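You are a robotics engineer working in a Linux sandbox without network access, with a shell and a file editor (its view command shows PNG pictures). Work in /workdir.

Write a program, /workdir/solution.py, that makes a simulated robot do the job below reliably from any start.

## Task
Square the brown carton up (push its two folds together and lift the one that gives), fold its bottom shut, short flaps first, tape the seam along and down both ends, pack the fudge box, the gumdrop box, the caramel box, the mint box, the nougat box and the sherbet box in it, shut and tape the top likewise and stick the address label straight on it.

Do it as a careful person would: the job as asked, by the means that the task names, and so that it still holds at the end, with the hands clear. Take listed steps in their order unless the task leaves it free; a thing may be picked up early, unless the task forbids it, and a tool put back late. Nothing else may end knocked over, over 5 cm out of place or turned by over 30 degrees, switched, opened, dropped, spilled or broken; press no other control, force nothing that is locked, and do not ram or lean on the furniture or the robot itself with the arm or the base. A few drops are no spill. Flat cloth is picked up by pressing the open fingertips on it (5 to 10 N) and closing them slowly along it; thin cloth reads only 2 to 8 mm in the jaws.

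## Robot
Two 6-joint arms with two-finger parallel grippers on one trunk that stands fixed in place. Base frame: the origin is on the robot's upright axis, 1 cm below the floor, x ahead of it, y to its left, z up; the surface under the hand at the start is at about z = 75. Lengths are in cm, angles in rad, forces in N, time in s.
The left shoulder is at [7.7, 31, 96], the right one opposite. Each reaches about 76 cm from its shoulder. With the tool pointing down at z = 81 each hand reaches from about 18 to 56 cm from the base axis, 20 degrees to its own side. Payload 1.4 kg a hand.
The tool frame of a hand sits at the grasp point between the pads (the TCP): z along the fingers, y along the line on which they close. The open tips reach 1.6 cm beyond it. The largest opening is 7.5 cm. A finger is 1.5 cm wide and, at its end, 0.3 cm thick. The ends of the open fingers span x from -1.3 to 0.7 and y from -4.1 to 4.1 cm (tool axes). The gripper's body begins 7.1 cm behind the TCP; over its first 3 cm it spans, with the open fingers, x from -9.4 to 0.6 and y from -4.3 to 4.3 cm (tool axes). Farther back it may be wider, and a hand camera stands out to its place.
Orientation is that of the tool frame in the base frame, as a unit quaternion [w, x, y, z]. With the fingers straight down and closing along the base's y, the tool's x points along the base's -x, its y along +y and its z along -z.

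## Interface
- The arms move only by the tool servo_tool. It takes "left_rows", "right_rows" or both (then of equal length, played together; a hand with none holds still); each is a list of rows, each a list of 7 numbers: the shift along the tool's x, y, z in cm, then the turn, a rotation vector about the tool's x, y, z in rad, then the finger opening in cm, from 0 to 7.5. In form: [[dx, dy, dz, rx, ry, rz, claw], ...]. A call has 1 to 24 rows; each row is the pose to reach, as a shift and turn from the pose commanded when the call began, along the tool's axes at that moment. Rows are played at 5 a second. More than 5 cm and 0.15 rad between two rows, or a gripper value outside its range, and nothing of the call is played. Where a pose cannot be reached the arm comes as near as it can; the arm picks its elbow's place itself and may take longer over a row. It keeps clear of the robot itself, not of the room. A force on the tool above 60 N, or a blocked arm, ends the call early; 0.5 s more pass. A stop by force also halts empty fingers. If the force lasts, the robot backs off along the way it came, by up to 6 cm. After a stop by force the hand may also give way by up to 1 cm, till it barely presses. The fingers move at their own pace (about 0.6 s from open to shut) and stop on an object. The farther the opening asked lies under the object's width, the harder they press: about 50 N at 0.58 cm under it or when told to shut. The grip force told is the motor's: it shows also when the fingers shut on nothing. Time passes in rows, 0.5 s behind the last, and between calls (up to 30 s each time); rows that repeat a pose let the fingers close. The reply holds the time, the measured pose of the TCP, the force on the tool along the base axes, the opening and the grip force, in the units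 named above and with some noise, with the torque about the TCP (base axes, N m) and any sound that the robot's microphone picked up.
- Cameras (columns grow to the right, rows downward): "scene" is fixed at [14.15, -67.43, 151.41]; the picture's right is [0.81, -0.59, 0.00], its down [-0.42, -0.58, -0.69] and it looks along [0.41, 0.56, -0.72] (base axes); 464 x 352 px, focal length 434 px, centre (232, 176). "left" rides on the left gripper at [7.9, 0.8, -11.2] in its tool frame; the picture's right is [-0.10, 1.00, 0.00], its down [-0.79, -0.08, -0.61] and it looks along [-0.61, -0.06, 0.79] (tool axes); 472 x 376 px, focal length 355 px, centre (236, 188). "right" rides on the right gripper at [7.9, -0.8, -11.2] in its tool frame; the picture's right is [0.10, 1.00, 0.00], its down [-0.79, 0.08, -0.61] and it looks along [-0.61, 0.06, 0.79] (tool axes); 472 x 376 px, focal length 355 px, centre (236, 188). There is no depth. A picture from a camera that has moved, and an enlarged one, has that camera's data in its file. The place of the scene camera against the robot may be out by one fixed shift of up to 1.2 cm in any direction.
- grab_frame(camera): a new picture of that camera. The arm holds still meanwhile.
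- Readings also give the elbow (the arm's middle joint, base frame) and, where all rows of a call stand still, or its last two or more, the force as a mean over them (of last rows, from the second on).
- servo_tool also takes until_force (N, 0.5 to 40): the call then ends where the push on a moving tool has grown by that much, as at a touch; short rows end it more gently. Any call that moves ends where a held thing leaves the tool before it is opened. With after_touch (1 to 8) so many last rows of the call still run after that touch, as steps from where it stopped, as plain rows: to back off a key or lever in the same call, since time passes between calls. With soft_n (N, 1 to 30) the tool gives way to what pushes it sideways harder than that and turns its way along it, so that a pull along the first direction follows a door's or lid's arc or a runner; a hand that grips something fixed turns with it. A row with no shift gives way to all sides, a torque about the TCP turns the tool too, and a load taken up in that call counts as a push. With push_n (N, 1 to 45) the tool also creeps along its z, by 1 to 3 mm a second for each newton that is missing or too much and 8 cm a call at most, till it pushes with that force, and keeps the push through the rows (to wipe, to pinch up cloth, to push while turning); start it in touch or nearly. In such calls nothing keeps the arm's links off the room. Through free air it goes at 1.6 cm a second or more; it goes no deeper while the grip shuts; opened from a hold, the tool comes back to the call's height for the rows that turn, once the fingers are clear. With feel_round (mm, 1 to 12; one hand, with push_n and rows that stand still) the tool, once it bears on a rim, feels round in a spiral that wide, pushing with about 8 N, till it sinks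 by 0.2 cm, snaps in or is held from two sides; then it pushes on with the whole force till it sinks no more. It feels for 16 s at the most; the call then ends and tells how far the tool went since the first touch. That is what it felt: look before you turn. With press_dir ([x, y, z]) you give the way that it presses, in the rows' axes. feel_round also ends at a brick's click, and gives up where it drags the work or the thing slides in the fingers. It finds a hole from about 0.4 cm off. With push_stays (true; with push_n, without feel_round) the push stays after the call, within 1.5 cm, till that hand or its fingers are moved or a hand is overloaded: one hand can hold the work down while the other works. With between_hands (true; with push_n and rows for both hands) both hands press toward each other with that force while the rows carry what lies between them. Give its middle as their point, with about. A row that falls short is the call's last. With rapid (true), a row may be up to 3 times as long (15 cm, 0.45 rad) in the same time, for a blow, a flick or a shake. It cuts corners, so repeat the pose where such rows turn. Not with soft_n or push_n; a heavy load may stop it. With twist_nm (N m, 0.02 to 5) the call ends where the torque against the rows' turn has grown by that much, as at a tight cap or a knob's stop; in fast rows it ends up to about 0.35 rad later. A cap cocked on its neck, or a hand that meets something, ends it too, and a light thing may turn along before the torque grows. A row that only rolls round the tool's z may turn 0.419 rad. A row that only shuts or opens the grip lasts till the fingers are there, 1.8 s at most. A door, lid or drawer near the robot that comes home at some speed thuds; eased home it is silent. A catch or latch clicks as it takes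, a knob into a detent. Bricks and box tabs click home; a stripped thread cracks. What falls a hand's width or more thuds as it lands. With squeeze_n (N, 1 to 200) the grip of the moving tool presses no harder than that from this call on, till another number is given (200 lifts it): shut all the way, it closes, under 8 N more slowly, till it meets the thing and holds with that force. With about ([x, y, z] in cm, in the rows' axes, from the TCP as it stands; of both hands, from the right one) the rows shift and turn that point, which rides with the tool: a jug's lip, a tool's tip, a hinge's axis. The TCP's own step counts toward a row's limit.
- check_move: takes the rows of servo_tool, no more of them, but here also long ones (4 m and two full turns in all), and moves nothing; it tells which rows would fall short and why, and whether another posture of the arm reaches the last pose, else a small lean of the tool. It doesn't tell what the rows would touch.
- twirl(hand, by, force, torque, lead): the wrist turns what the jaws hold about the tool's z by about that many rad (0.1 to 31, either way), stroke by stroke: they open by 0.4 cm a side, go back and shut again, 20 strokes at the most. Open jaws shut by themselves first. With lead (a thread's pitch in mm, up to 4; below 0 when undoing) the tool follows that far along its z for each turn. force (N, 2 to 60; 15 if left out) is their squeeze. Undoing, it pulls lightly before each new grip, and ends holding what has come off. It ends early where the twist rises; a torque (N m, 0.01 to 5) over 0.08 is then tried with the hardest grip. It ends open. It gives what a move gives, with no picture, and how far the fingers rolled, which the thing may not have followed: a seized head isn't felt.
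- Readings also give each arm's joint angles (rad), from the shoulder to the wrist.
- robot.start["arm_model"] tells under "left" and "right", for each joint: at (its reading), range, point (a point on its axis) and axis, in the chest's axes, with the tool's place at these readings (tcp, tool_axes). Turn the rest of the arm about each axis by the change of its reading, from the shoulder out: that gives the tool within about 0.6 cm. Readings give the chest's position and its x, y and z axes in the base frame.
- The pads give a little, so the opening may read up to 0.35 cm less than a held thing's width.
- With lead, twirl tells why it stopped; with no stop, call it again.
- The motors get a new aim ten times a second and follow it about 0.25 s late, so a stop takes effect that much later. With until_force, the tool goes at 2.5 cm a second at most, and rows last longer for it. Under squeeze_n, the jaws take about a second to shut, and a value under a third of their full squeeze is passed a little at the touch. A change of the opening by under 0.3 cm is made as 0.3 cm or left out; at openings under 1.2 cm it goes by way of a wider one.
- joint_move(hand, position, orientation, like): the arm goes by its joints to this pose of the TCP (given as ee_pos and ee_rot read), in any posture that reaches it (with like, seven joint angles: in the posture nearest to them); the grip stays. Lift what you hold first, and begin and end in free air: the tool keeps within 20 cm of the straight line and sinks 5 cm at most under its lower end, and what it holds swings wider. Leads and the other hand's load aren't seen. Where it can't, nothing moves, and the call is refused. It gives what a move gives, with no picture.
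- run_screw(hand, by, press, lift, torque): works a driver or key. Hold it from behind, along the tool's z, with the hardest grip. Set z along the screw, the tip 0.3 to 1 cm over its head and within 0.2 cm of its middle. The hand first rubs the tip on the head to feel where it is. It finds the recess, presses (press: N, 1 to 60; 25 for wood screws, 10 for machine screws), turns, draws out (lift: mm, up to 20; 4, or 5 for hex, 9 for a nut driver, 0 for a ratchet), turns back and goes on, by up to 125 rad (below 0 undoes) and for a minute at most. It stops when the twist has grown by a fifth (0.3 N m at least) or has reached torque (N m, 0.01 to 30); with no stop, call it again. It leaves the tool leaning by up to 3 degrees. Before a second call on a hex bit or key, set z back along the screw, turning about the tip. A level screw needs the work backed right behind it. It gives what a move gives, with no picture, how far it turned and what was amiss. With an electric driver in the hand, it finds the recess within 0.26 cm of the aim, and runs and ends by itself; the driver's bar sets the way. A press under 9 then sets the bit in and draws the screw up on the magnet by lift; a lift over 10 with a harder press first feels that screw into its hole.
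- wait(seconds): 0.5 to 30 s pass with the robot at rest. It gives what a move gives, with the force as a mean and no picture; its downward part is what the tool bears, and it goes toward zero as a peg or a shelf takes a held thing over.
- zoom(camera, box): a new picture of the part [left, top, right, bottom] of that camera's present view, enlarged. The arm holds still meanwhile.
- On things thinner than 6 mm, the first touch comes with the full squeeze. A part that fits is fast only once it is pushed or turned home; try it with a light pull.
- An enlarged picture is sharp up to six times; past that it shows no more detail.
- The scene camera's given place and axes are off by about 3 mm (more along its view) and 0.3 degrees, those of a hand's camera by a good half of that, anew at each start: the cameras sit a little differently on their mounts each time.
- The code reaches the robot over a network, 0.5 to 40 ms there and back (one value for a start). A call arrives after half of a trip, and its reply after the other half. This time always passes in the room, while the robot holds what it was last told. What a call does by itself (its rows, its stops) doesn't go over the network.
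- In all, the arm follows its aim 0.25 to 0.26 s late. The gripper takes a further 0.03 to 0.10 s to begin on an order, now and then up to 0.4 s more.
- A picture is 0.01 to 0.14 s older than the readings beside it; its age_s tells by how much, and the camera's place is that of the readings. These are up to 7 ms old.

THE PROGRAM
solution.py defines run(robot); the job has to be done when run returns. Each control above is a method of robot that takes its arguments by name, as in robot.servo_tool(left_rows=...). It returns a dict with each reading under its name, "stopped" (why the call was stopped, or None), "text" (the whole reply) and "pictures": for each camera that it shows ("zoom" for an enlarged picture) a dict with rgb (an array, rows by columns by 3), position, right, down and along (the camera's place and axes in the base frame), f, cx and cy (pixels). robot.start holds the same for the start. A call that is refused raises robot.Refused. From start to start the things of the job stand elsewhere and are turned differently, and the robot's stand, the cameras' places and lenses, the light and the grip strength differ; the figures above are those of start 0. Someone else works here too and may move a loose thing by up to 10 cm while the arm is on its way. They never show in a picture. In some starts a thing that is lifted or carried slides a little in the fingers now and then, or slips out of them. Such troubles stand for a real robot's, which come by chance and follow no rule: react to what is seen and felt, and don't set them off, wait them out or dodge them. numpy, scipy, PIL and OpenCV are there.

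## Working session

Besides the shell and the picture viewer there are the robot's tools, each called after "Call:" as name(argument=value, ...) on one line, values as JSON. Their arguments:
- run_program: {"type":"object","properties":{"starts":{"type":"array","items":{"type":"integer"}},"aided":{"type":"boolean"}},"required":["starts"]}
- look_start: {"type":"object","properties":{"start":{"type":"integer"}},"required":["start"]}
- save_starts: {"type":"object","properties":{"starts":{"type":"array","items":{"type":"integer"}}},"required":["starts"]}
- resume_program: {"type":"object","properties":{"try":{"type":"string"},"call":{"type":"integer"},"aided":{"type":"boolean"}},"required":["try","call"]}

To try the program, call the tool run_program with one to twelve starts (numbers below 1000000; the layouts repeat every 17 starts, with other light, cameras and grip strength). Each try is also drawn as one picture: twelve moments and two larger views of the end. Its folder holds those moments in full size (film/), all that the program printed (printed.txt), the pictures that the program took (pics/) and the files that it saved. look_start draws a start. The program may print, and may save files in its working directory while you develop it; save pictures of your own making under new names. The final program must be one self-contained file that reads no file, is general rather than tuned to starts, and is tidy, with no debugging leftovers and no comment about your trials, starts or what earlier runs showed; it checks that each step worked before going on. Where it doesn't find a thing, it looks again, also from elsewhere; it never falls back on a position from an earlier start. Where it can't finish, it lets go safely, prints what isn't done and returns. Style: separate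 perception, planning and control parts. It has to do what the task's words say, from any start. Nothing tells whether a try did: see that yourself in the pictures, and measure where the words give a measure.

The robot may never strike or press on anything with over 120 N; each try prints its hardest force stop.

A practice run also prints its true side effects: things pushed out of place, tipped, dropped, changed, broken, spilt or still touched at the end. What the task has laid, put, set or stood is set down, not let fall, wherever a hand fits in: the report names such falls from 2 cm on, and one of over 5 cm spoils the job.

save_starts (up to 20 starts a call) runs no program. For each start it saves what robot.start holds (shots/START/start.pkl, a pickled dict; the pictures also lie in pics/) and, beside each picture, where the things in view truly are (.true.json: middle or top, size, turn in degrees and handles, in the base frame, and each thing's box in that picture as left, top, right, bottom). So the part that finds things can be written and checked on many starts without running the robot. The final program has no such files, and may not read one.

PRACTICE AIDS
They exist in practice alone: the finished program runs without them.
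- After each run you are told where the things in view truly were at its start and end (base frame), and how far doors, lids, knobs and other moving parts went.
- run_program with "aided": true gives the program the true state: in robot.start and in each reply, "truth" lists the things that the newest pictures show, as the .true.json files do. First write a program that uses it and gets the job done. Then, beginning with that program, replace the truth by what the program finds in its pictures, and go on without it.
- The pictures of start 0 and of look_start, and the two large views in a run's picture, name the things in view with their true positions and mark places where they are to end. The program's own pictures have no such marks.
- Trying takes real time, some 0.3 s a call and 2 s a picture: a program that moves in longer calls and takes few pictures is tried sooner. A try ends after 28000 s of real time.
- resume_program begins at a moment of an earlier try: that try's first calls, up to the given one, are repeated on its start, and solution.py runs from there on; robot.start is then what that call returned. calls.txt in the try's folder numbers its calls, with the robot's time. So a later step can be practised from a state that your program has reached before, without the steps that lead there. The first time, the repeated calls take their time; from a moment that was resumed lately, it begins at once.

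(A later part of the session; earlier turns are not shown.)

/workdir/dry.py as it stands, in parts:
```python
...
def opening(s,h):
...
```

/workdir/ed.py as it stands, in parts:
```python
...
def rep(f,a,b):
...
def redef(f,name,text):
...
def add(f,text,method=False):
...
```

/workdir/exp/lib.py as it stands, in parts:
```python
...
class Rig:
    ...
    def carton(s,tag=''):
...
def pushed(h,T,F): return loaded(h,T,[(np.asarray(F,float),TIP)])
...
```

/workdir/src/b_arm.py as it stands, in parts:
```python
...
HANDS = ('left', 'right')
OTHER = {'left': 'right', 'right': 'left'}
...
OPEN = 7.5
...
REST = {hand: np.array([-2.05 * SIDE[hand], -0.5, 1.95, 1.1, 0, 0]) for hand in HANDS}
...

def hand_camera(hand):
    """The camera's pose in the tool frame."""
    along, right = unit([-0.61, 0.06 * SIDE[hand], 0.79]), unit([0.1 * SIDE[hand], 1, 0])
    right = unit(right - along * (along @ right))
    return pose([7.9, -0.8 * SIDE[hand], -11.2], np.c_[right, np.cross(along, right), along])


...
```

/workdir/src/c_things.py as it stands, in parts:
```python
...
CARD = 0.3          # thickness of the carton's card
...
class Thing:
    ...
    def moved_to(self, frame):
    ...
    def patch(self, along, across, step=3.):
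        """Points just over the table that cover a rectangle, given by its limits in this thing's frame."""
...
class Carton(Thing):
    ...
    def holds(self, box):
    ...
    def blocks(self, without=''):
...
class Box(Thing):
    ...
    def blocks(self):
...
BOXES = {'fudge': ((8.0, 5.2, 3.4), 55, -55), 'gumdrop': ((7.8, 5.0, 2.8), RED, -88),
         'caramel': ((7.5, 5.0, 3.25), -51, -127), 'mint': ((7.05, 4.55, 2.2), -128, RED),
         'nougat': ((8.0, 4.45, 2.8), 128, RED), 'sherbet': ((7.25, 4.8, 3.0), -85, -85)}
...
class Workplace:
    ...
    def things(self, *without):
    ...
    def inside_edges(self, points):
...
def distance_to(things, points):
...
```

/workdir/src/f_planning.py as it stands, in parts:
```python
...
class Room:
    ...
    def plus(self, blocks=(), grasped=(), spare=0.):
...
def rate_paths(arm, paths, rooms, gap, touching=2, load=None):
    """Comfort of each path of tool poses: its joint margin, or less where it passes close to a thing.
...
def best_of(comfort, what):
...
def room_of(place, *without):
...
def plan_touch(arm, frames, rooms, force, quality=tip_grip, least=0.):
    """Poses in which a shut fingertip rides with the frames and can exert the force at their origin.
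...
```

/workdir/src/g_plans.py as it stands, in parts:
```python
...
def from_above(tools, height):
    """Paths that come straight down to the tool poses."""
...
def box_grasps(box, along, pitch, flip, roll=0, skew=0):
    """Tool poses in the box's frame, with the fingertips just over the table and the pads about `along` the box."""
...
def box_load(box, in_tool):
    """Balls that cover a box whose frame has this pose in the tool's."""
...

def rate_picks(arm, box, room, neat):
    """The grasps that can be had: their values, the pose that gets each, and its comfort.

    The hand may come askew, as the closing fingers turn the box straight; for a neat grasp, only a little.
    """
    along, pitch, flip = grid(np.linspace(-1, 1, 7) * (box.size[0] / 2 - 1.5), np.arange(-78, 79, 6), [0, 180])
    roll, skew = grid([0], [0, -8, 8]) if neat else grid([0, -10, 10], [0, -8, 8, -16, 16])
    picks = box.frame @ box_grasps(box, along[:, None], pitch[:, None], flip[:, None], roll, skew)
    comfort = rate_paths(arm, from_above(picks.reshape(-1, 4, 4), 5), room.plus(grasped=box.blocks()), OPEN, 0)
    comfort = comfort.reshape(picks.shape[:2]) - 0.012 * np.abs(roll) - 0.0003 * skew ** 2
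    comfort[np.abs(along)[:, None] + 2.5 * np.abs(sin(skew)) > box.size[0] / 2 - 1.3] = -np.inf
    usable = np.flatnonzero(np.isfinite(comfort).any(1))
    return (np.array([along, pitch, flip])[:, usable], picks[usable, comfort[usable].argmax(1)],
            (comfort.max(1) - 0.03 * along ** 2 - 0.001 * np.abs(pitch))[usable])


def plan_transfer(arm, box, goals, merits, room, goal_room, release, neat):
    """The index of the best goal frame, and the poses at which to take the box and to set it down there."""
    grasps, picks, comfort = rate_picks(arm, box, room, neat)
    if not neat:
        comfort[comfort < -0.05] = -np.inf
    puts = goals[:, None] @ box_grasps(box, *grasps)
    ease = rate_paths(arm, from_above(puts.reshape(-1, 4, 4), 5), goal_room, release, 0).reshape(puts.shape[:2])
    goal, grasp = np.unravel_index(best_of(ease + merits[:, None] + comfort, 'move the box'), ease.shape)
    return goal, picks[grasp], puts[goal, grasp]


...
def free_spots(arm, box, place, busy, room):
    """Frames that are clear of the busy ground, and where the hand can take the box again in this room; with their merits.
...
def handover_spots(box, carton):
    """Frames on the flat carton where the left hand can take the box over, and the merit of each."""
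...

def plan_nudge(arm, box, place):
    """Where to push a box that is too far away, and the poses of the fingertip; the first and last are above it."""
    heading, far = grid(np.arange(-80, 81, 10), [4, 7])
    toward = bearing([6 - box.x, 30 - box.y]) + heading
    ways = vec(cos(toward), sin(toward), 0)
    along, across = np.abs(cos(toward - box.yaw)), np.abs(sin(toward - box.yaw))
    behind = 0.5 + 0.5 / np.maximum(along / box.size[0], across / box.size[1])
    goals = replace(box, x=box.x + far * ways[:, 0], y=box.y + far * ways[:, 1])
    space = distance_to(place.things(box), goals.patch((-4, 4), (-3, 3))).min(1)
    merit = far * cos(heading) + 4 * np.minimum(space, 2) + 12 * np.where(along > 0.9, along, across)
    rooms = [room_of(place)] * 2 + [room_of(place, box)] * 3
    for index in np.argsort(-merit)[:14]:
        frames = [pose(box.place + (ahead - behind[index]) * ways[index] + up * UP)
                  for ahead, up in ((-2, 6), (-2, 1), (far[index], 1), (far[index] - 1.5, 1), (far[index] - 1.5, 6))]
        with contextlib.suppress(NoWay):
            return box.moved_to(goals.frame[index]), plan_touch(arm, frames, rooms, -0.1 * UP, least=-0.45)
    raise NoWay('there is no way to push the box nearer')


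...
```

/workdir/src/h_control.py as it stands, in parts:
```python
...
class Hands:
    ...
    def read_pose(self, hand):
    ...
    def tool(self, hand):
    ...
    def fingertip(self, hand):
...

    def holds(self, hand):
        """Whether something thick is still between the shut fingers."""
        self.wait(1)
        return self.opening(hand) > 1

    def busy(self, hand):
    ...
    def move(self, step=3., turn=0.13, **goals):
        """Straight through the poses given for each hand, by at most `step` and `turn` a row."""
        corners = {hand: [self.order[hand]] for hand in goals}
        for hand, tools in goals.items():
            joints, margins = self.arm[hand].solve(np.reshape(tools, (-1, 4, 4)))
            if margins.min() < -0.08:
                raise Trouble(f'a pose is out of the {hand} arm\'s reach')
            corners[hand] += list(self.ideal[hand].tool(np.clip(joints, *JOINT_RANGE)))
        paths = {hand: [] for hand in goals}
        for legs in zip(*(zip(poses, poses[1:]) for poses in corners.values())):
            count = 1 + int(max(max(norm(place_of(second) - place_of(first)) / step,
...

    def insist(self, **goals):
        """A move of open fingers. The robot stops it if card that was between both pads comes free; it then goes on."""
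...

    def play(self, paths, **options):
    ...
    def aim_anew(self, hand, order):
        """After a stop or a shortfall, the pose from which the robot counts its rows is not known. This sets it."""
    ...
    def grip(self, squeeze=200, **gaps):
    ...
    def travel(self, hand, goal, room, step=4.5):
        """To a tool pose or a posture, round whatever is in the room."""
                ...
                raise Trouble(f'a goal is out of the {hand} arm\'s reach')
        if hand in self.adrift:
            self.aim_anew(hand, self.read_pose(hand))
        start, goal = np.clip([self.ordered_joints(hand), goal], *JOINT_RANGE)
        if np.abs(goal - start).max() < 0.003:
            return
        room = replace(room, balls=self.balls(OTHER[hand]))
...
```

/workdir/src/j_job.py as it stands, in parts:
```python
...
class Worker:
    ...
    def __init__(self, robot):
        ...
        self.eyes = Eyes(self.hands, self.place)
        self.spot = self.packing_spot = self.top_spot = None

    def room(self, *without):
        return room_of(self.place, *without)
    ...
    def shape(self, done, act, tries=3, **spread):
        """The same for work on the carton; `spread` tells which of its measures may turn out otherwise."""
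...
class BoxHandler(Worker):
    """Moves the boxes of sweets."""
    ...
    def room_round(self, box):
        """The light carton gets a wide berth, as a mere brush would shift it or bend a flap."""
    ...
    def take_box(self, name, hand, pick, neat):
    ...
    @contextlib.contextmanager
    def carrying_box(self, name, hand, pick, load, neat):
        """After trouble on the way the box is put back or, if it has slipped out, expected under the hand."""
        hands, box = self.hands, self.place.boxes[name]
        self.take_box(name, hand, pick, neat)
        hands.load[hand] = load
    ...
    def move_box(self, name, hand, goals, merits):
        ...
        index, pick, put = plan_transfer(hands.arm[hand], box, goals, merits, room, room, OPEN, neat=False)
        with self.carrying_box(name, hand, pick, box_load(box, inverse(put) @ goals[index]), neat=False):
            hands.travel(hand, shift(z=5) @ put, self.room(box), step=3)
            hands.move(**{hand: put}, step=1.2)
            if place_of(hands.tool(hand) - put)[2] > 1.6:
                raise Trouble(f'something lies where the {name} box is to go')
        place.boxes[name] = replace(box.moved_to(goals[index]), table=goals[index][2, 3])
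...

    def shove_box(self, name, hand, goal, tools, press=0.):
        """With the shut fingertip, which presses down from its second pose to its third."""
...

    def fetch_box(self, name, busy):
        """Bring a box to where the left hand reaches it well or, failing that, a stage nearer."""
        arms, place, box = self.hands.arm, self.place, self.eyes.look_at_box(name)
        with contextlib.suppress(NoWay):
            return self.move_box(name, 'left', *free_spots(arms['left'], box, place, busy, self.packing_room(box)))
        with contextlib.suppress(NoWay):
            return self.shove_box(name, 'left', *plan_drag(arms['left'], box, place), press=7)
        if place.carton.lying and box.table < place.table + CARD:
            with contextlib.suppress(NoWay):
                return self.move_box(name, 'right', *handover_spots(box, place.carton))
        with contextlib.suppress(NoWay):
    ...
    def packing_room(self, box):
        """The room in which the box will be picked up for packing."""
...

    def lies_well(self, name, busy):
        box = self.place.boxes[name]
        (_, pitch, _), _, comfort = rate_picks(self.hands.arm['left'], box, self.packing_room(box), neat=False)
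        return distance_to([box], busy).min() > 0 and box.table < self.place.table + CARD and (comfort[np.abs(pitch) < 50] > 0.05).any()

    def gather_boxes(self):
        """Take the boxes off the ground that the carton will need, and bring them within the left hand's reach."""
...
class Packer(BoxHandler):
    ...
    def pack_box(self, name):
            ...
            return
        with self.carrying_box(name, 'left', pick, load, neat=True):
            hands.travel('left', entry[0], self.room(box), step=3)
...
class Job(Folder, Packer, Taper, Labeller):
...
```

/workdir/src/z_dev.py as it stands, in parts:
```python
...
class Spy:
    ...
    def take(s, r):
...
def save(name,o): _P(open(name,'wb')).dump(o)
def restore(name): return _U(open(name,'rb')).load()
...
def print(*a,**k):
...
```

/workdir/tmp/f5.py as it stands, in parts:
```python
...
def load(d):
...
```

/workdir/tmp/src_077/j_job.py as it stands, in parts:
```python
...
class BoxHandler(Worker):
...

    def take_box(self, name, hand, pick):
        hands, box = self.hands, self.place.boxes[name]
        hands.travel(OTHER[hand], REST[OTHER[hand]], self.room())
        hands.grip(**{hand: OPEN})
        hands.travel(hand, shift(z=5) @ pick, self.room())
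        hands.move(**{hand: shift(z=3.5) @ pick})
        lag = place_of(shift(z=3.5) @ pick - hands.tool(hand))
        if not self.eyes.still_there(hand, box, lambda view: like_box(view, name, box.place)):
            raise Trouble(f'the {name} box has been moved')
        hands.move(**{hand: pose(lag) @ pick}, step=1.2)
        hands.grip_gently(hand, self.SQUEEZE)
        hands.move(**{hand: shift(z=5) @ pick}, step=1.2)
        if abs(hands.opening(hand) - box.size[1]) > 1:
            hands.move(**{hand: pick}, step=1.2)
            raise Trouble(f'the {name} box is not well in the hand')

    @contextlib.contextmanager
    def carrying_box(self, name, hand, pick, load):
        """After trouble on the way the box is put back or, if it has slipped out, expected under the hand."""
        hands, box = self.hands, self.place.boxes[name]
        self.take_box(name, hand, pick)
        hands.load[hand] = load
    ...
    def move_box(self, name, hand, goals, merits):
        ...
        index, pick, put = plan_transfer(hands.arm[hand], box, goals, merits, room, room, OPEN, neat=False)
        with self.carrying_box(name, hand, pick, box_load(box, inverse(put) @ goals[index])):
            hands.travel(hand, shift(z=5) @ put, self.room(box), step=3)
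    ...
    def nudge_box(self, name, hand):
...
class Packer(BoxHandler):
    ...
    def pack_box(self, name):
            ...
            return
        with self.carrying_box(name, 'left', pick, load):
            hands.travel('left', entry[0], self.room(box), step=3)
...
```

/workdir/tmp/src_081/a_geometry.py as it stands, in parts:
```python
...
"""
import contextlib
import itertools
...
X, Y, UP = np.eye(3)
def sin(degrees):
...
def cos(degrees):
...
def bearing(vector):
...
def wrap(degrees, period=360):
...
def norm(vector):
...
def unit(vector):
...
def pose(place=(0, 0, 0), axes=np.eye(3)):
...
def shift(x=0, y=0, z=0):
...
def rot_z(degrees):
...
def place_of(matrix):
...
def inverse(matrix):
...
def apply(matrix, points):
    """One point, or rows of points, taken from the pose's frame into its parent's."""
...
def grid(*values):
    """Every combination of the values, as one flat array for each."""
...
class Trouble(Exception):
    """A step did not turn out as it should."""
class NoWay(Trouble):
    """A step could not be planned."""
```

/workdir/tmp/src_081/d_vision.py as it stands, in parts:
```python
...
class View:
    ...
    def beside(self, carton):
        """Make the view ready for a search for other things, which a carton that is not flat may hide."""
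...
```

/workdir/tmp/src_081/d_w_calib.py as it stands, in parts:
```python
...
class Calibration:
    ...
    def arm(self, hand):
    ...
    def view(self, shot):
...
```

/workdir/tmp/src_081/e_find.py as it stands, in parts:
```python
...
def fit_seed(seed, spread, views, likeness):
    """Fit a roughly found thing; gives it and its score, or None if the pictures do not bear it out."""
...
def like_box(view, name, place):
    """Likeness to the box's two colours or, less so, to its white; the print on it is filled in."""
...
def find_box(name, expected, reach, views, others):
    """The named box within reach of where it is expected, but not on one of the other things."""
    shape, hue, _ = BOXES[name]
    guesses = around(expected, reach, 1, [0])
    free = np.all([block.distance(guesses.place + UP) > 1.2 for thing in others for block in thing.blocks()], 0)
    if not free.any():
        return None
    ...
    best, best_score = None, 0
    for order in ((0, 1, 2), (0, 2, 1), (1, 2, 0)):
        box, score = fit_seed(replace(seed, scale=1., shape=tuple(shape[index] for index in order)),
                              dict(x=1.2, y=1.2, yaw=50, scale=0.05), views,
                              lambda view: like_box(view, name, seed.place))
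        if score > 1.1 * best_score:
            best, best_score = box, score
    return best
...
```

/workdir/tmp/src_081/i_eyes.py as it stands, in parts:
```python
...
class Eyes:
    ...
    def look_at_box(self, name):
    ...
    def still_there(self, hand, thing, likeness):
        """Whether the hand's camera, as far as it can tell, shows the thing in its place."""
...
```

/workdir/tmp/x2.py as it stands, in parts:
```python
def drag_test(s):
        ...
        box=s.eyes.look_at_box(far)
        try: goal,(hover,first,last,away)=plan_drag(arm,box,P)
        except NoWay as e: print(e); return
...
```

```bash
cd /workdir && export PYTHONPATH=$PYTHONPATH:. OMP_NUM_THREADS=1 OPENBLAS_NUM_THREADS=1 && cat > tmp/lb2.py <<'EOF'
"""replay box looks with the present code; prints the bad ones: lb2.py RUN.."""
from S import *
import S,glob,sys
from multiprocessing import Pool
def one(p):
    d=restore(p)
    if d['name']!='look_at_box': return
    n=d['a'][0]; t=d['truth'].get(n+' box')
    if not t or t['tilt']>5 or t['centre'][2]<70: return
    P=d['before']; box=P.boxes[n]; shots=d['shots']; k=0; b=None; hv=[]; sc=[]
    fs=S.fit_seed
    def f(*a):
        r=fs(*a); sc.append(round(float(r[1]),2)); return r
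    S.fit_seed=f
    for sh in shots:
        v=d['cal'].view(sh)
        if sh.camera!='scene': hv.append(v); continue
        b=find_box(n,box,(4,13,26)[k],[w.beside(P.carton) for w in hv+[v]],P.things(box)); k+=1
        if b: break
    S.fit_seed=fs
    if b is None: return p,n,None,sc
    return p,n,np.r_[apply(inverse(b.middle)@d['G'],t['centre']),wrap(b.yaw-t['yaw']-90,180),b.size[0]/t['size'][1]-1,b.size[2]/t['size'][2]-1],sc,b.place[:2].round(),len(hv)
if __name__=='__main__':
    R=[r for r in Pool(2).map(one,sorted(sum((glob.glob(f'runs/{a}*/look*.pkl') for a in sys.argv[1:]),[]))) if r]
    E=np.array([r[2] for r in R if r[2] is not None]); print(len(R),'looks; rms',np.sqrt((E**2).mean(0)).round(2),'median',np.median(np.abs(E),0).round(2))
    for r in R:
        if r[2] is None or (np.abs(r[2])>[.7,.6,.5,7,.1,.15]).any(): print(r[0][5:-4],r[1],None if r[2] is None else r[2].round(1),*r[3:])
EOF
time python tmp/lb2.py 081 084 092
```

```text
208 looks; rms [0.31 0.28 0.22 7.29 0.05 0.14] median [0.15 0.12 0.06 0.57 0.01 0.01]
081_start2/look0121 fudge [ 1.1 -1.3 -1.9  3.9 -0.4  1.2] [0.0, 0.0, 22.36] [21. 27.] 2
081_start3/look0582 gumdrop [ 0.7  0.4  0.   1.4 -0.   0. ] [67.76, 56.94, 31.77] [34. 61.] 2
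081_start3/look0625 mint [ 0.  -0.6  0.   1.1  0.   0. ] [115.15, 90.21, 0.0] [57. 38.] 2
081_start3/look0646 nougat [-0.1 -0.6  0.  -0.5 -0.   0. ] [131.39, 104.72, 41.69] [30. 36.] 2
081_start3/look0668 nougat [-0.5 -0.7  0.1 -1.1 -0.  -0. ] [66.08, 61.46, 0.0] [32. 52.] 2
084_start11/look0088 fudge [-0.8 -0.  -0.   1.4  0.   0. ] [128.7, 90.35, 48.57] [29. 25.] 2
084_start12/look0234 sherbet [-0.7  0.   0.2 -1.3 -0.1 -0.1] [59.26, 58.83, 45.53] [55.  5.] 1
084_start12/look0268 sherbet [-0.7  0.   0.2  0.5 -0.1 -0.1] [56.85, 57.83, 46.43] [56.  5.] 1
084_start12/look0334 sherbet [-0.4 -0.1 -0.8 -3.8 -0.   0.5] [52.17, 59.53, 41.99] [57.  5.] 1
084_start13/look0182 nougat [  2.5   0.   -0.3 -71.2   0.2   0.2] [41.08, 38.82, 33.42] [51. 40.] 6
084_start13/look0220 sherbet None [0.0, 0.0, 0.0]
084_start7/look0117 fudge None [0.0, 0.0, 0.0, 0.0, 0.0, 0.0, 0.0, 0.0, 0.0]
084_start8/look0218 fudge None []
092_start0/look0093 nougat [-0.7  2.1 -2.1 74.4 -0.5  1.5] [29.45, 34.29, 40.41] [73. -0.] 2
real	2m26.067s
user	4m16.199s
sys	0m10.858s
```

```bash
cd /workdir && export PYTHONPATH=$PYTHONPATH:. OMP_NUM_THREADS=1 OPENBLAS_NUM_THREADS=1 && cat lk.py; W=330 python lk.py 092:0 93; cp tmp/m.png tmp/a.png; W=330 python lk.py 081:2 121; cp tmp/m.png tmp/b.png;  W=330 python lk.py 084:13 182;  cp tmp/m.png tmp/c.png; python - <<'EOF'
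from PIL import Image
I=[Image.open(f'/workdir/tmp/{n}.png') for n in 'abc']; W=max(i.width for i in I); o=Image.new('RGB',(W,sum(i.height for i in I))); y=0
for i in I: o.paste(i,(0,y)); y+=i.height
o.save('/workdir/tmp/m.png'); print(o.size)
EOF
sed -n '/^#1 /,$p' runs/084_start13/log.txt | cut -c1-150 | grep -v "let_go\|draw_back\|take_box:[59]" | head -40
```

```text
"""lk.py RUN[:start] call... [L]: montage of logged looks with the result drawn -> tmp/m.png (L: likeness too)"""
from S import *
W=int(os.environ.get("W",330)); rows=[]; like='L' in sys.argv
for n in sys.argv[1:]:
    if n=='L': continue
    if ':' in n or not rows and n[0]=='0': d=sorted(glob.glob('runs/'+n.replace(':','_start')+('' if ':' in n else '*')))[-1]; continue
    L=restore(f'{d}/look{int(n):04d}.pkl'); ims=[]; lk=[]; r=L['r']
    if not hasattr(r,'faces'): r={'look_at_gun':L['before'].gun,'look_at_label':L['before'].label}.get(L['name'],L['before'].carton)
    for s in L['shots'][-3:]:
        v=L['cal'].view(s); ims.append(cv2.resize(draw(v,[] if os.environ.get('RAW') else [r],s.picture['rgb'][...,::-1].copy()),(W,W*4//5)))
        if like:
            l=sight_carton(v).likeness if isinstance(r,Carton) else like_gun(v) if isinstance(r,Gun) else like_paper(v,r) if isinstance(r,Label) else like_box(v.beside(L['before'].carton),L['a'][0],r.place)
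            lk.append(cv2.resize(draw(v,[r],np.dstack([np.uint8(127*(l+1))]*3)),(W,W*4//5)))
    for im in (ims,lk):
        if im: rows.append(np.hstack(im+[im[0]*0]*(3-len(im))))
cv2.imwrite('tmp/m.png',np.vstack(rows))
(990, 792)
#1 lay the tape g @83 3s
   88 gumdrop (30.5,27.7,-41) [7.6 4.9 2.7] (array([-0.1, -0.2,  0.1]), 1, [4.8, 7.5, 2.7])
   103 gripped 4.97 9.0
   104 . take_box:11 | l tip -38.4 -12.6 5.2 lag -0.1 0.7 0.5 F -0 0 -2 g5.0
   106 . move_box:6 | l tip -60.6 6.2 1.0 lag -0.4 0.0 -0.3 F 0 0 0 g5.0
   108 . move_box:11 | l tip -60.5 6.1 5.0 lag -0.4 0.1 0.7 F -1 1 -2 g7.5
   116 caramel (35.8,16.6,27) [7.2 4.8 3.1] (array([-0.1,  0.1,  0.1]), 0, [4.8, 7.2, 3.1])
   128 gripped 4.75 10.2
   129 . take_box:11 | l tip -29.8 -6.7 5.0 lag 0.5 0.6 0.8 F -0 1 -3 g4.8
   131 . move_box:6 | l tip -61.1 -6.7 0.8 lag -0.3 0.2 0.0 F 0 0 3 g4.8
   133 . move_box:11 | l tip -61.1 -6.7 5.5 lag -0.2 0.2 0.3 F 0 -1 -2 g7.5
   141 nougat (65.3,12.5,46) [7.6 4.2 2.7] (array([-0. , -0.1,  0. ]), 0, [4.2, 7.7, 2.7])
   151 gripped 4.57 9.6
   152 . take_box:11 | l tip -28.1 22.6 3.9 lag 0.3 1.0 2.6 F -2 -4 -2 g4.5
   [154] stopped in row 5 (left hand): the held thing left the tool; the commanded pose is now the measured one
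   154 . move_box:6 | l tip -51.7 7.8 1.1 lag 0.0 0.0 0.0 F 1 -2 1 g4.4
   155 sync left [ 0.  0. -0.]
   158 . carrying_box:12 | l tip -27.5 23.8 2.5 lag -0.3 -0.3 -1.0 F 1 1 2 g4.4
Trying again: a move was cut short (stopped in row 5 (left hand): the held thing left the tool; the commanded pose is now the measured one)
   182 nougat (50.8,39.6,-66) [9.2 5.1 3.2] (array([-1. ,  2.2,  0.3]), -71, [4.2, 7.7, 2.7])
   184 sync right [ 0.1  0.2 -0. ]
   188 sherbet (59.2,-7.2,101) [7.1 4.7 2.9] (array([0. , 0. , 0.1]), 0, [4.6, 7.0, 2.9])
   197 gripped 5.33 9.1
   198 . take_box:11 | l tip -7.1 18.4 4.7 lag 0.2 0.3 1.1 F 2 5 -1 g5.5
   200 . move_box:6 | l tip -52.1 -3.2 0.9 lag -0.1 -0.1 -0.1 F 1 0 1 g5.5
   202 . move_box:11 | l tip -51.9 -3.4 5.5 lag -0.3 0.1 0.4 F 0 1 -2 g7.5
FAILED make room for the carton 220 Trouble('the box is not to be seen') look_for:1987 < look_at_box:1991 < g:2941 < g:2975 < check_boxes:2004
   221 end T(40.3,-12.9,-95) t90 c2 
```

View /workdir/tmp/m.png

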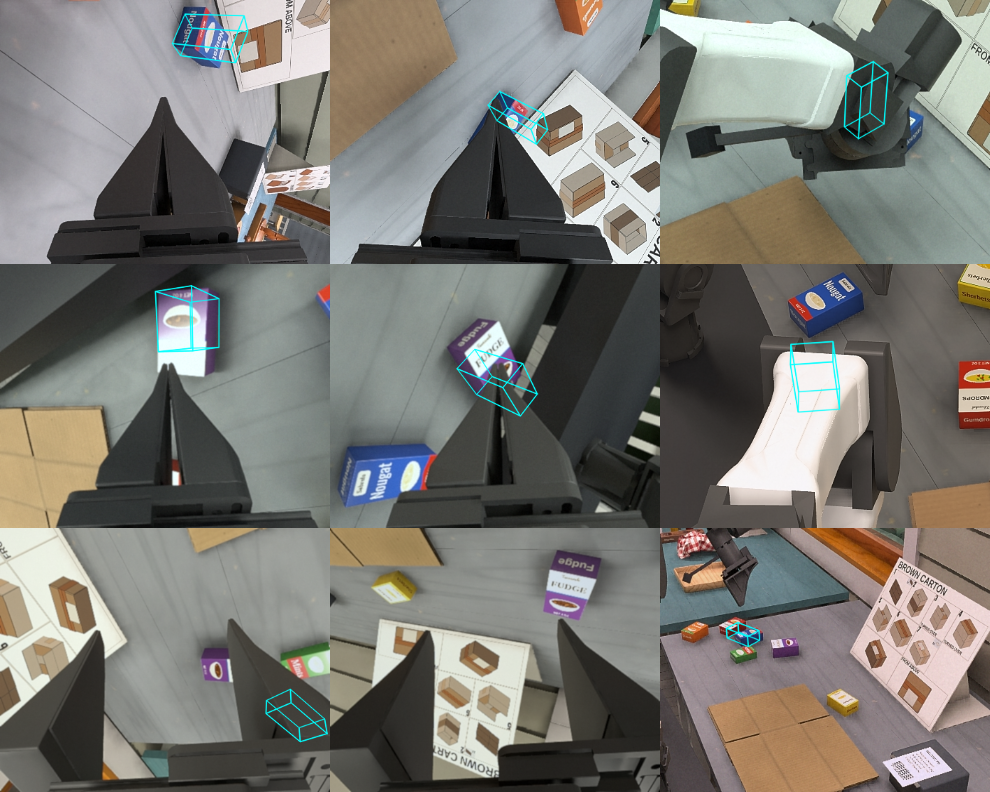

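```bash
cd /workdir && export PYTHONPATH=$PYTHONPATH:. OMP_NUM_THREADS=1 OPENBLAS_NUM_THREADS=1 && cp -r src tmp/src_092 && cat > tmp/e1.py <<'EOF'
from ed import *
rep('e_','''    """The named box within reach of where it is expected, but not on one of the other things."""
''','''    """The named box within reach of where it is expected, but not on one of the other things.

    Only a wide search reckons that it may lie on another face.
    """
''')
rep('e_','''    for order in ((0, 1, 2), (0, 2, 1), (1, 2, 0)):
        box, score = fit_seed(replace(seed, scale=1., shape=tuple(shape[index] for index in order)),
                              dict(x=1.2, y=1.2, yaw=50, scale=0.05), views,
                              lambda view: like_box(view, name, seed.place))
        if score > 1.1 * best_score:
''','''    for shape in np.take(size, [(0, 1, 2), (0, 2, 1), (1, 2, 0)]) if reach > 10 else [expected.shape]:
        box, score = fit_seed(replace(seed, scale=1., shape=tuple(shape)), dict(x=1.2, y=1.2, yaw=50, scale=0.05), views,
                              lambda view: like_box(view, name, seed.place))
        if score > 1.35 * best_score:
''')
rep('e_','''    shape, hue, _ = BOXES[name]
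    guesses''','''    size, hue, _ = BOXES[name]
    guesses''')
redef('h_','holds','''    def holds(self, hand):
        """Whether the fingers, told once more to shut, still meet something thick."""
        self.play({hand: [self.order[hand]] * 8})
        return self.opening(hand) > 1
''')
rep('h_','''    def insist(self''','''    def lower(self, hand, tool, heights):
        """Down by way of these heights over the pose, making up for what the hand strays; gives how high it stays."""
        trim = np.zeros(3)
        for goal in shift(z=heights) @ tool:
            self.move(**{hand: pose(trim) @ goal}, step=1.2)
            miss = place_of(goal - self.tool(hand))
            trim = np.clip(trim + miss, -1.5, 1.5)
        return -miss[2]

    def insist(self''')
rep('h_','''        if hand in self.adrift:
            if norm(place_of(poses[-1] - self.read_pose(hand))) > 4:
                raise Trouble(f'the {hand} arm fell short of its goal')
            self.aim_anew(hand, poses[-1])
''','''        miss = norm(place_of(poses[-1] - self.read_pose(hand)))
        if miss > 2.5 and self.load[hand] is None:
            self.adrift.add(hand)
        if hand in self.adrift:
            if miss > 4:
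                raise Trouble(f'the {hand} arm fell short of its goal')
            self.aim_anew(hand, poses[-1])
''')
rep('h_','if margins.min() < -0.08:','if margins.min() < -0.15:')
redef('g_','rate_picks','''def rate_picks(arm, box, room, neat):
    """The grasps that can be had, as tool poses in the box's frame, and the comfort of each."""
    along, pitch, flip = grid(np.linspace(-1, 1, 7) * (box.size[0] / 2 - 1.7), np.arange(-78, 79, 6), [0, 180])
    roll, skew = grid([0], [0, -6, 6]) if neat else grid([0, -9, 9, -18, 18], [0, -7, 7, -14, 14, -21, 21])
    grasps = box_grasps(box, along[:, None], pitch[:, None], flip[:, None], roll, skew)
    fits = ((np.abs(along)[:, None] + box.size[1] / 2 * np.abs(sin(skew)) < box.size[0] / 2 - 1.6)
            & (box.size[1] + np.abs(sin(skew)) + 1.2 < OPEN * cos(skew) * cos(roll))
            & (OPEN * np.abs(sin(roll)) + 1.1 < box.size[2]))
    comfort = np.full(fits.shape, -np.inf)
    comfort[fits] = rate_paths(arm, from_above(box.frame @ grasps[fits], 5), room.plus(grasped=box.blocks()), OPEN, 0)
    comfort -= 0.012 * np.abs(roll) + 0.0005 * skew ** 2
    usable = np.flatnonzero(np.isfinite(comfort).any(1))
    return grasps[usable, comfort[usable].argmax(1)], (comfort.max(1) - 0.03 * along ** 2 - 0.001 * np.abs(pitch))[usable]
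''')
redef('g_','plan_transfer','''def plan_transfer(arm, box, goals, merits, room, goal_room, release, neat):
    """The index of the best goal frame, and the poses at which to take the box and to set it down there."""
    grasps, comfort = rate_picks(arm, box, room, neat)
    puts = goals[:, None] @ grasps
    ease = rate_paths(arm, from_above(puts.reshape(-1, 4, 4), 5), goal_room, release, 0).reshape(puts.shape[:2])
    goal, grasp = np.unravel_index(best_of(ease + merits[:, None] + comfort, 'move the box'), ease.shape)
    return goal, box.frame @ grasps[grasp], puts[goal, grasp]
''')
redef('g_','plan_drag','''def pushed(box, side, end, far):
    """A box after a push on the side that faces against `side`, and the frame of the spot that is touched.

    Pushed in the middle, it slides; pushed near one end, it turns about the other.
    """
    depth, breadth = np.roll(box.size[:2] / 2, side // 90)
    pivot = box.frame @ rot_z(side) @ shift(y=-end * (breadth + 1))
    motion = pivot @ (rot_z(-end * np.degrees(far / 2 / breadth)) if end else shift(far))
    return box.moved_to(motion @ inverse(pivot) @ box.frame), motion @ shift(-depth - 0.5, 2 * end * breadth, max(1, box.size[2] - 1.6))
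''')
redef('g_','plan_nudge','''def plan_nudge(arms, box, place):
    """A push that makes a box easier to grip: the hand, the box afterwards, and the poses of the fingertip.

    The first pose is above the box, and so is the last.
    """
    room, options = room_of(place, box), []
    for side, end, far in itertools.product((0, 90, 180, 270), (-1, 0, 1), (3, 5, 7.5)):
        if end and side % 180 == 0:
            continue
        stages = [pushed(box, side, end, part * far) for part in (0, 0.5, 1)]
        goal = stages[-1][0]
        ground = np.vstack([stage.patch(*np.outer(box.size[:2], (-0.5, 0.5))) for stage, _ in stages[1:]])
        if distance_to(place.things(box), ground).min() > 0.8 and place.inside_edges(goal.place) > 4:
            away = (goal.place - place_of(arms['left'].base))[:2]
            ease = [rate_picks(arms[hand], goal, room, False)[1].max(initial=-1) for hand in HANDS[:1 + place.carton.lying]]
            merit = max(ease[0], ease[-1] - 0.6) - 0.02 * (abs(norm(away) - 40) + 8 * abs(sin(goal.yaw - bearing(away))))
            options.append((merit, stages))
    for _, stages in sorted(options, key=lambda option: -option[0]):
        (_, first), _, (goal, last) = stages
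        stages = [(box, first @ shift(-1.5, 0, 4.5)), (box, first @ shift(-1.5)), *stages, (goal, last @ shift(-1.5, 0, 4.5))]
        for hand in HANDS:
            with contextlib.suppress(NoWay):
                return hand, goal, plan_touch(arms[hand], [frame for _, frame in stages],
                                              [room.plus(stage.blocks()) for stage, _ in stages], -0.1 * UP, least=-0.6)
    raise NoWay('there is no way to push the box within reach')
''')
redef('j_','take_box','''    def take_box(self, name, hand, pick):
        hands, box = self.hands, self.place.boxes[name]
        hands.travel(OTHER[hand], REST[OTHER[hand]], self.room())
        hands.grip(**{hand: OPEN})
        hands.travel(hand, shift(z=6) @ pick, self.room())
        if not self.eyes.still_there(hand, box, lambda view: like_box(view, name, box.place)):
            raise Trouble(f'the {name} box has been moved')
        if hands.lower(hand, pick, [4.8, 4.1, 3.6, 0]) > 1.3:
            raise Trouble(f'a finger has come down on the {name} box')
        hands.grip(self.SQUEEZE, **{hand: 0})
        hands.move(**{hand: shift(z=6) @ pick}, step=1.2)
        if not -1 < hands.opening(hand) - box.size[1] < 1.4:
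            hands.move(**{hand: pick}, step=1.2)
            raise Trouble(f'the {name} box is not well in the hand')
''')
rep('j_','def carrying_box(self, name, hand, pick, load, neat):','def carrying_box(self, name, hand, pick, load):')
rep('j_','self.take_box(name, hand, pick, neat)','self.take_box(name, hand, pick)')
rep('j_','box_load(box, inverse(put) @ goals[index]), neat=False):','box_load(box, inverse(put) @ goals[index])):')
rep('j_',"with self.carrying_box(name, 'left', pick, load, neat=True):","with self.carrying_box(name, 'left', pick, load):")
rep('j_','''            hands.move(**{hand: put}, step=1.2)
            if place_of(hands.tool(hand) - put)[2] > 1.6:
''','''            if hands.lower(hand, put, [3.5, 0]) > 1.5:
''')
redef('j_','shove_box','''    def nudge_box(self, name):
        hands = self.hands
        hand, goal, (hover, first, *tools) = plan_nudge(hands.arm, self.place.boxes[name], self.place)
        hands.travel(OTHER[hand], REST[OTHER[hand]], self.room())
        hands.grip(**{hand: 0})
        hands.travel(hand, hover, self.room())
        hands.lower(hand, first, [2.5, 0])
        self.place.boxes[name] = goal
        hands.move(**{hand: tools}, step=0.8)
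''')
redef('j_','fetch_box','''    def fetch_box(self, name, busy):
        """Bring a box to where the left hand reaches it well or, failing that, a stage nearer."""
        place, box = self.place, self.eyes.look_at_box(name)
        with contextlib.suppress(NoWay):
            return self.move_box(name, 'left', *free_spots(self.hands.arm['left'], box, place, busy, self.packing_room(box)))
        if place.carton.lying and box.table < place.table + CARD:
            with contextlib.suppress(NoWay):
                return self.move_box(name, 'right', *handover_spots(box, place.carton))
        return self.nudge_box(name)
''')
redef('j_','lies_well','''    def lies_well(self, name, busy):
        box = self.place.boxes[name]
        grasps, comfort = rate_picks(self.hands.arm['left'], box, self.packing_room(box), neat=False)
        steep = grasps[:, 2, 2] < -cos(50)
        return distance_to([box], busy).min() > 0 and box.table < self.place.table + CARD and (comfort[steep] > 0.05).any()
''')
EOF
python tmp/e1.py; cat > tmp/t2.py <<'EOF'
from dry import *
_mb=BoxHandler.move_box; _nb=BoxHandler.nudge_box; _pn=S.plan_nudge
def mb(s,n,h,*a):
    b=s.place.boxes[n]; c=rate_picks(s.hands.arm[h],b,s.room_round(b),False)[1].max(initial=-9); _mb(s,n,h,*a); OUT.append(f'{n[0]}{h[0]}'+('' if s.place.carton.lying else '*')+(f' {f(b)} {c:.2f}' if c<.1 or h=='right' else f'{len(OUT)}'))
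def pn(a,b,p):
    r=_pn(a,b,p); OUT.append(f'NUDGE {r[0][0]} {f(b)}>{f(r[1])}'); return r
BoxHandler.move_box=mb; S.plan_nudge=pn
_st=Job.steps; Job.steps=lambda s:_st(s)[:int(os.environ.get('N',17))]
if __name__=='__main__':
    for o in Pool(2).imap(one,[int(a) for a in sys.argv[1:]] or range(17)): print(o,flush=True)
EOF
./build; time python tmp/t2.py
```

```text
0 (45,-16,-48) 12s real; fl1; cl2; NUDGE r (74,-3,-72)>(72,5,-72); NUDGE l (72,5,-72)>(69,1,-18); nl (69,1,-18) -0.00
1 (45,-14,-45) 12s real; ml1; nr (66,-2,-99) -0.05; nl3; NUDGE l (75,10,21)>(75,13,-18); sl (75,13,-18) -0.08; gl* (65,25,-62) 0.09
2 (41,-5,-40) 12s real; fl1; nl (26,40,13) 0.04; gl3; ml4; cl5
3 (42,-6,-40) 12s real; gl1; fl2; nl*3
4 (42,-6,-40) 12s real; fl1; gl2; sl3; nl4; cl (63,-11,1) -0.26
5 (42,-6,-42) 13s real; fl1; ml2; nl3; sl (65,27,80) 0.01
6 (42,-6,-40) 12s real; gl1; fl2; cl3; nl4; ml (63,20,-86) -0.01
7 (42,-6,-40) 11s real; fl (23,5,110) -0.10; cl2; nl3; ml4
8 (42,-6,-40) 12s real; gl1; fl2; sl3; cl4; ml (60,-1,6) 0.07; nl (61,-10,84) -0.31
9 (46,-11,-43) 12s real; gl1; fl2; cl3; nl4; ml (72,12,-147) -0.17
10 (43,-12,-44) 13s real; gl1; fl2; ml3; cl (63,18,76) -0.09; nr (71,-17,-12) 0.13; nl6
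11 (41,-6,-42) 13s real; fl1; gl2; nl3; ml4; sl5; cl (52,-19,-5) 0.03
12 (42,-6,-41) 14s real; nl1; fl2; gl3; sl4; ml5; cl6
13 (42,-6,-41) 13s real; gl1; cl2; nl (66,13,48) 0.01; sl (59,-7,101) 0.03
14 (45,-11,-43) 12s real; ml1; fl2; NUDGE l (69,15,-94)>(65,13,-34); nl4; NUDGE l (73,3,95)>(70,1,138); sl (70,1,138) -0.16
15 (41,-6,-42) 10s real; sl (62,-7,7) -0.01
16 (43,-6,-38) 12s real; fl1; ml2; cl3; sr (64,-6,71) 0.16; sl5
real	1m49.283s
user	3m13.068s
sys	0m10.884s
```

```bash
cd /workdir && export PYTHONPATH=$PYTHONPATH:. OMP_NUM_THREADS=1 OPENBLAS_NUM_THREADS=1 && head -22 src/a_geometry.py && cat > tmp/e1.py <<'EOF'
from ed import *
rep('b_','''def hand_camera(hand):''','''def tip_lead(attitude, way):
    """Above 0 if it does not trail so much that the finger's flank would ride up on the thing."""
    return attitude[..., :3, 2] @ unit(way) + 0.15


def hand_camera(hand):''')
rep('g_','-0.1 * UP, least=-0.6)','0.5 * X, tip_lead)')
redef('j_','fetch_box','''    def fetch_box(self, name, busy):
        """Bring a box to where the left hand reaches it well or, failing that, a stage nearer.

        The easiest way is taken; one that has been tried on this box before counts for less.
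        """
        arms, place, box = self.hands.arm, self.place, self.eyes.look_at_box(name)
        ways = {'left': lambda: self.move_box(name, 'left', *free_spots(arms['left'], box, place, busy, self.packing_room(box))),
                'right': lambda: self.move_box(name, 'right', *handover_spots(box, place.carton)),
                'nudge': lambda: self.nudge_box(name)}
        ease = {**rate_hands(arms, box, place, self.room_round(box)), 'nudge': -0.25}
        for way in sorted(ease, key=lambda way: 0.1 * self.tried[name, way] - ease[way]):
            self.tried[name, way] += 1
            with contextlib.suppress(NoWay):
                return ways[way]()
        raise NoWay(f'there is no way to get at the {name} box')
''')
rep('j_','''        self.spot = self.packing_spot = self.top_spot = None
''','''        self.spot = self.packing_spot = self.top_spot = None
        self.tried = collections.Counter()
''')
rep('a_','import contextlib','import collections\nimport contextlib')
rep('g_','''def plan_transfer(''','''def rate_hands(arms, box, place, room):
    """How easily each hand takes the box. The right one can only pass it on, by way of the flat carton's top."""
    relay = place.carton.lying and box.table < place.table + CARD
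    return {hand: rate_picks(arms[hand], box, room, False)[1].max(initial=-1) - 0.25 * (hand == 'right') for hand in HANDS[:1 + relay]}


def plan_transfer(''')
rep('g_','''            ease = [rate_picks(arms[hand], goal, room, False)[1].max(initial=-1) for hand in HANDS[:1 + place.carton.lying]]
            merit = max(ease[0], ease[-1] - 0.6) - 0.02 * (abs(norm(away) - 40) + 8 * abs(sin(goal.yaw - bearing(away))))
            options.append((merit, stages))
''','''            awkward = abs(norm(away) - 40) + 8 * abs(sin(goal.yaw - bearing(away)))
            options.append((max(rate_hands(arms, goal, place, room).values()) - 0.02 * awkward, stages))
''')
EOF
python tmp/e1.py; ./build; time N=3 python tmp/t2.py 0 1 4 7 8 9 10 14 16
```

```text
"""Erect a carton, tape its bottom, pack six boxes, tape its top and label it.

Parts: geometry, models (arms and things), perception, planning, control, and the job's steps.
Lengths are in cm and forces in N. Joint angles are in rad, all other angles in degrees.
"""
import contextlib
import itertools
from dataclasses import dataclass, field, replace

import cv2
import numpy as np
from scipy.spatial.distance import cdist
from scipy.spatial.transform import Rotation

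# =============================================================================================
# Geometry. Poses are 4x4 matrices; most helpers also take stacks of their arguments.
# =============================================================================================

X, Y, UP = np.eye(3)


def sin(degrees):
0 (45,-16,-48) 5s real; fl1; cl2; NUDGE r (74,-3,-72)>(72,5,-72); NUDGE r (72,5,-72)>(70,12,-72); nl (70,12,-72) -0.14
1 (45,-14,-45) 4s real; ml1; NUDGE l (66,-2,-99)>(70,-0,-45); nl (70,-0,-45) -0.22; NUDGE l (75,10,21)>(75,13,-18); sl (75,13,-18) -0.08
4 (42,-6,-40) 6s real; fl1; gl2; sl3; nl4; cr (63,-11,1) 0.22; cl6
7 (42,-6,-40) 4s real; fl (23,5,110) -0.10; cl2; nl3; ml4
8 (42,-6,-40) 6s real; gl1; fl2; sl3; cl4; ml (60,-1,6) 0.07; nr (61,-10,84) 0.19; nl7
9 (46,-11,-43) 6s real; gl1; fl2; cl3; nl4; ml (72,12,-147) -0.17
10 (43,-12,-44) 6s real; gl1; fl2; ml3; cl (63,18,76) -0.09; nr (71,-17,-12) 0.13; nl6
14 (45,-11,-43) 9s real; ml1; fl2; NUDGE l (69,15,-94)>(73,17,-34); nl (73,17,-34) 0.02; NUDGE r (73,3,95)>(72,10,95); NUDGE l (72,10,95)>(76,13,159); NUDGE l (76,13,159)>(73,6,159); NUDGE l (73,6,159)>(71,-1,159); sr (71,-1,159) -0.26; sl10
16 (43,-6,-38) 4s real; fl1; ml2; cl3; sr (64,-6,71) 0.16; sl5
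real	0m26.231s
user	0m48.943s
sys	0m1.726s
```

```bash
cd /workdir && export PYTHONPATH=$PYTHONPATH:. OMP_NUM_THREADS=1 OPENBLAS_NUM_THREADS=1 && cat > tmp/e1.py <<'EOF'
from ed import *
rep('j_','''                return ways[way]()
''','''                return ways[way]()
            self.tried[name, way] -= 1
''')
rep('j_',"'nudge': -0.25}","'nudge': -0.32}")
EOF
python tmp/e1.py; ./build; N=3 python tmp/t2.py 1 14; for s in 11 16; do sed -n '/^#2 /,$p' runs/084_start$s/log.txt | cut -c1-170 | grep -v "slide_flat:1[57]\|slide_flat:19"| head -24; done
```

```text
1 (45,-14,-45) 4s real; ml1; nr (66,-2,-99) -0.05; nl3; NUDGE l (75,10,21)>(75,13,-18); sl (75,13,-18) -0.08
14 (45,-11,-43) 8s real; ml1; fl2; NUDGE l (69,15,-94)>(73,17,-34); nl (73,17,-34) 0.02; NUDGE r (73,3,95)>(72,10,95); NUDGE l (72,10,95)>(76,13,159); NUDGE l (76,13,159)>(73,6,159); NUDGE l (73,6,159)>(71,-1,159); sr (71,-1,159) -0.26; sl10
#2 make room for  @239 16s
  244 see(29.4,-19.7,-94) c3  | T(29.7,-19.5,-94) t90 c2 
   249 . slide_flat:16 | l tip -15.1 0.9 2.6 lag 0.5 -0.3 -0.8 F -2 -4 2 g7.5 | r tip 18.1 0.6 1.0 lag -3.1 -0.7 0.2 F 8 3 5 g7.5
  257 see(31.7,-4.8,-69) c3  | T(31.7,-4.8,-68) t90 c2 
   261 . slide_flat:16 | l tip -15.6 2.0 1.6 lag 0.9 -0.3 -0.4 F -3 0 1 g7.5 | r tip 17.6 -0.0 1.1 lag -2.9 -0.7 0.0 F 7 3 4 g7.5
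  268 see(38.9,-5.8,-86) c3  | T(39.1,-5.7,-86) t90 c2 
   272 . unfold:8 | l tip -22.1 0.9 0.8 lag -0.2 -0.9 -1.3 F 0 1 2 g0.0 | r tip 22.3 -0.1 0.0 lag 0.3 0.1 -0.5 F -1 -2 10 g0.0
   273 . unfold:9 | l tip -18.6 0.1 1.5 lag 0.5 -0.4 -0.7 F -1 -2 1 g0.0 | r tip 20.8 -0.1 0.0 lag -3.6 1.0 -0.4 F 5 -4 6 g0.0
   274 . unfold:13 | l tip -18.6 0.1 1.5 lag 0.5 -0.4 -0.7 F -1 -2 -0 g0.0 | r tip 14.7 -0.5 6.8 lag -0.2 1.0 1.1 F 0 -1 -2 g0.0
   275 . unfold:13 | l tip -17.3 0.2 2.1 lag 0.4 -0.4 -0.7 F -1 0 1 g0.0 | r tip 13.4 -0.2 7.0 lag -0.4 0.8 0.8 F 1 -1 -0 g0.0
   276 . unfold:18 | l tip -20.1 0.3 0.7 lag 0.1 -0.9 -1.1 F 1 0 2 g0.0 | r tip 0.5 -0.5 13.0 lag 0.1 0.7 0.3 F 4 -3 -1 g0.0
   278 . unfold:20 | r tip 13.7 -0.5 11.7 lag 0.2 0.5 0.6 F -2 1 -0 g0.0
   279 . draw_back:4 | l tip -20.4 -0.4 4.7 lag 0.1 -0.6 -0.4 F 0 2 -2 g0.0
   280 . draw_back:4 | r tip 20.0 -0.7 14.6 lag 0.2 0.2 0.6 F -1 3 1 g0.0
  285 see(39.1,-2.2,-88) c2  | T(39.0,-2.3,-88) t90 c2 
   288 . unfold:8 | l tip -22.4 0.9 0.9 lag 0.0 -0.9 -1.4 F -0 0 1 g0.0 | r tip 22.2 -0.1 0.1 lag 0.5 0.1 -0.6 F -1 -3 10 g0.0
   289 . unfold:9 | l tip -18.5 0.1 1.4 lag 0.4 -0.8 -0.9 F -1 0 1 g0.0 | r tip 21.6 -0.1 0.1 lag -4.8 1.6 0.0 F 9 -5 9 g0.0
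   290 . unfold:13 | l tip -18.5 0.1 1.4 lag 0.4 -0.8 -0.9 F 0 0 1 g0.0 | r tip 14.3 -0.2 7.0 lag -0.1 1.0 1.3 F 2 -1 -2 g0.0
   291 . unfold:13 | l tip -17.5 -0.2 1.9 lag 0.5 -0.7 -0.8 F 0 0 0 g0.0 | r tip 13.0 -0.1 7.2 lag -0.5 1.0 1.2 F 1 -1 -1 g0.0
   292 . unfold:18 | l tip -20.0 0.2 0.8 lag 0.0 -0.9 -1.2 F 1 -1 1 g0.0 | r tip 0.7 -0.8 12.8 lag -0.1 0.8 0.5 F 3 -2 0 g0.0
   294 . unfold:20 | r tip 13.7 -0.5 11.7 lag 0.2 0.6 0.6 F -2 1 -0 g0.0
   295 . draw_back:4 | l tip -20.4 -0.5 4.6 lag 0.1 -0.6 -0.3 F 1 1 -2 g0.0
   296 . draw_back:4 | r tip 19.8 -0.8 14.9 lag 0.4 0.3 0.4 F -3 3 0 g0.0
  301 see(39.2,1.7,-88) c3  | T(39.1,1.6,-88) t90 c2 
#2 make room for  @275 25s
  280 see(39.2,-9.1,-78) c1  | (no truth)
   284 . slide_flat:16 | l tip -14.7 1.1 2.5 lag -0.0 -0.5 -0.7 F -1 -1 0 g7.5 | r tip 17.2 -0.0 1.3 lag -2.5 -0.7 -0.4 F 4 3 5 g7.5
  291 see(38.6,-5.0,-76) c2  | (no truth)
   295 . slide_flat:16 | l tip -15.5 0.8 2.2 lag 0.6 -0.1 -0.5 F -3 -1 2 g7.5 | r tip 17.9 -0.0 1.2 lag -3.2 -0.6 -0.3 F 4 3 7 g7.5
  302 see(38.8,-4.9,-76) c2  | (no truth)
   306 . slide_flat:16 | l tip -15.9 0.7 1.8 lag 1.0 -0.0 -0.1 F -5 -2 1 g7.5 | r tip 17.8 -0.0 1.2 lag -3.1 -0.6 -0.3 F 5 -0 3 g7.5
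  313 see(43.4,-6.8,-89) c2  | (no truth)
   317 . unfold:8 | l tip -21.9 1.0 0.7 lag -0.5 -1.0 -1.1 F 0 -1 1 g0.0 | r tip 23.5 0.1 0.1 lag -0.8 -0.1 -0.6 F 0 -2 7 g0.0
   318 . unfold:9 | l tip -17.4 -0.3 1.4 lag -0.2 -0.6 -0.9 F -1 -1 0 g0.0 | r tip 21.0 0.4 0.1 lag -4.1 0.7 -0.5 F 6 -4 7 g0.0
   319 . unfold:13 | l tip -17.4 -0.3 1.4 lag -0.2 -0.6 -0.8 F -1 -1 0 g0.0 | r tip 15.4 0.0 7.0 lag -1.2 0.5 1.0 F 0 0 -2 g0.0
   320 . unfold:13 | l tip -16.1 -0.6 1.9 lag -0.2 -0.5 -0.7 F 0 -2 1 g0.0 | r tip 14.0 -0.1 7.0 lag -1.4 0.8 0.9 F 1 -0 -1 g0.0
   321 . unfold:18 | l tip -18.8 0.2 1.1 lag -0.9 -1.2 -1.5 F 0 0 1 g0.0 | r tip 1.4 -0.1 13.1 lag -0.8 0.2 0.2 F 4 -2 -1 g0.0
   323 . unfold:20 | r tip 14.6 -0.1 11.9 lag -0.7 0.1 0.5 F -2 2 -1 g0.0
   324 . draw_back:4 | l tip -18.7 -0.3 5.0 lag -0.5 -0.8 -0.4 F -0 0 -0 g0.0
   325 . draw_back:4 | r tip 21.8 -0.4 14.5 lag -0.6 0.3 0.9 F -1 0 -2 g0.0
  330 see(43.5,-3.6,-90) c2  | (no truth)
   333 . unfold:8 | l tip -21.9 0.9 0.7 lag -0.5 -1.0 -1.1 F 1 0 1 g0.0 | r tip 23.4 0.2 0.2 lag -0.8 -0.2 -0.7 F -2 -2 7 g0.0
   334 . unfold:9 | l tip -17.4 -0.2 1.3 lag -0.2 -0.9 -1.0 F 0 0 0 g0.0 | r tip 20.0 0.7 0.2 lag -3.4 0.7 -0.2 F 3 -3 6 g0.0
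   335 . unfold:13 | l tip -17.4 -0.2 1.3 lag -0.2 -0.9 -0.9 F -0 -0 -0 g0.0 | r tip 15.1 0.3 7.3 lag -1.1 0.5 1.0 F 1 0 -2 g0.0
   336 . unfold:13 | l tip -16.2 -0.8 1.6 lag -0.1 -0.6 -0.7 F -1 -1 1 g0.0 | r tip 13.6 0.5 7.6 lag -1.3 0.4 0.8 F 0 2 -1 g0.0
   337 . unfold:18 | l tip -18.7 0.2 1.1 lag -1.0 -1.2 -1.6 F 2 -3 3 g0.0 | r tip 1.4 -0.3 12.9 lag -0.8 0.3 0.4 F 4 -3 -1 g0.0
   339 . unfold:20 | r tip 14.7 -0.1 11.8 lag -0.8 0.1 0.6 F -4 3 -2 g0.0
   340 . draw_back:4 | l tip -18.7 -0.5 4.4 lag -0.4 -0.6 0.2 F -0 -1 -1 g0.0
```

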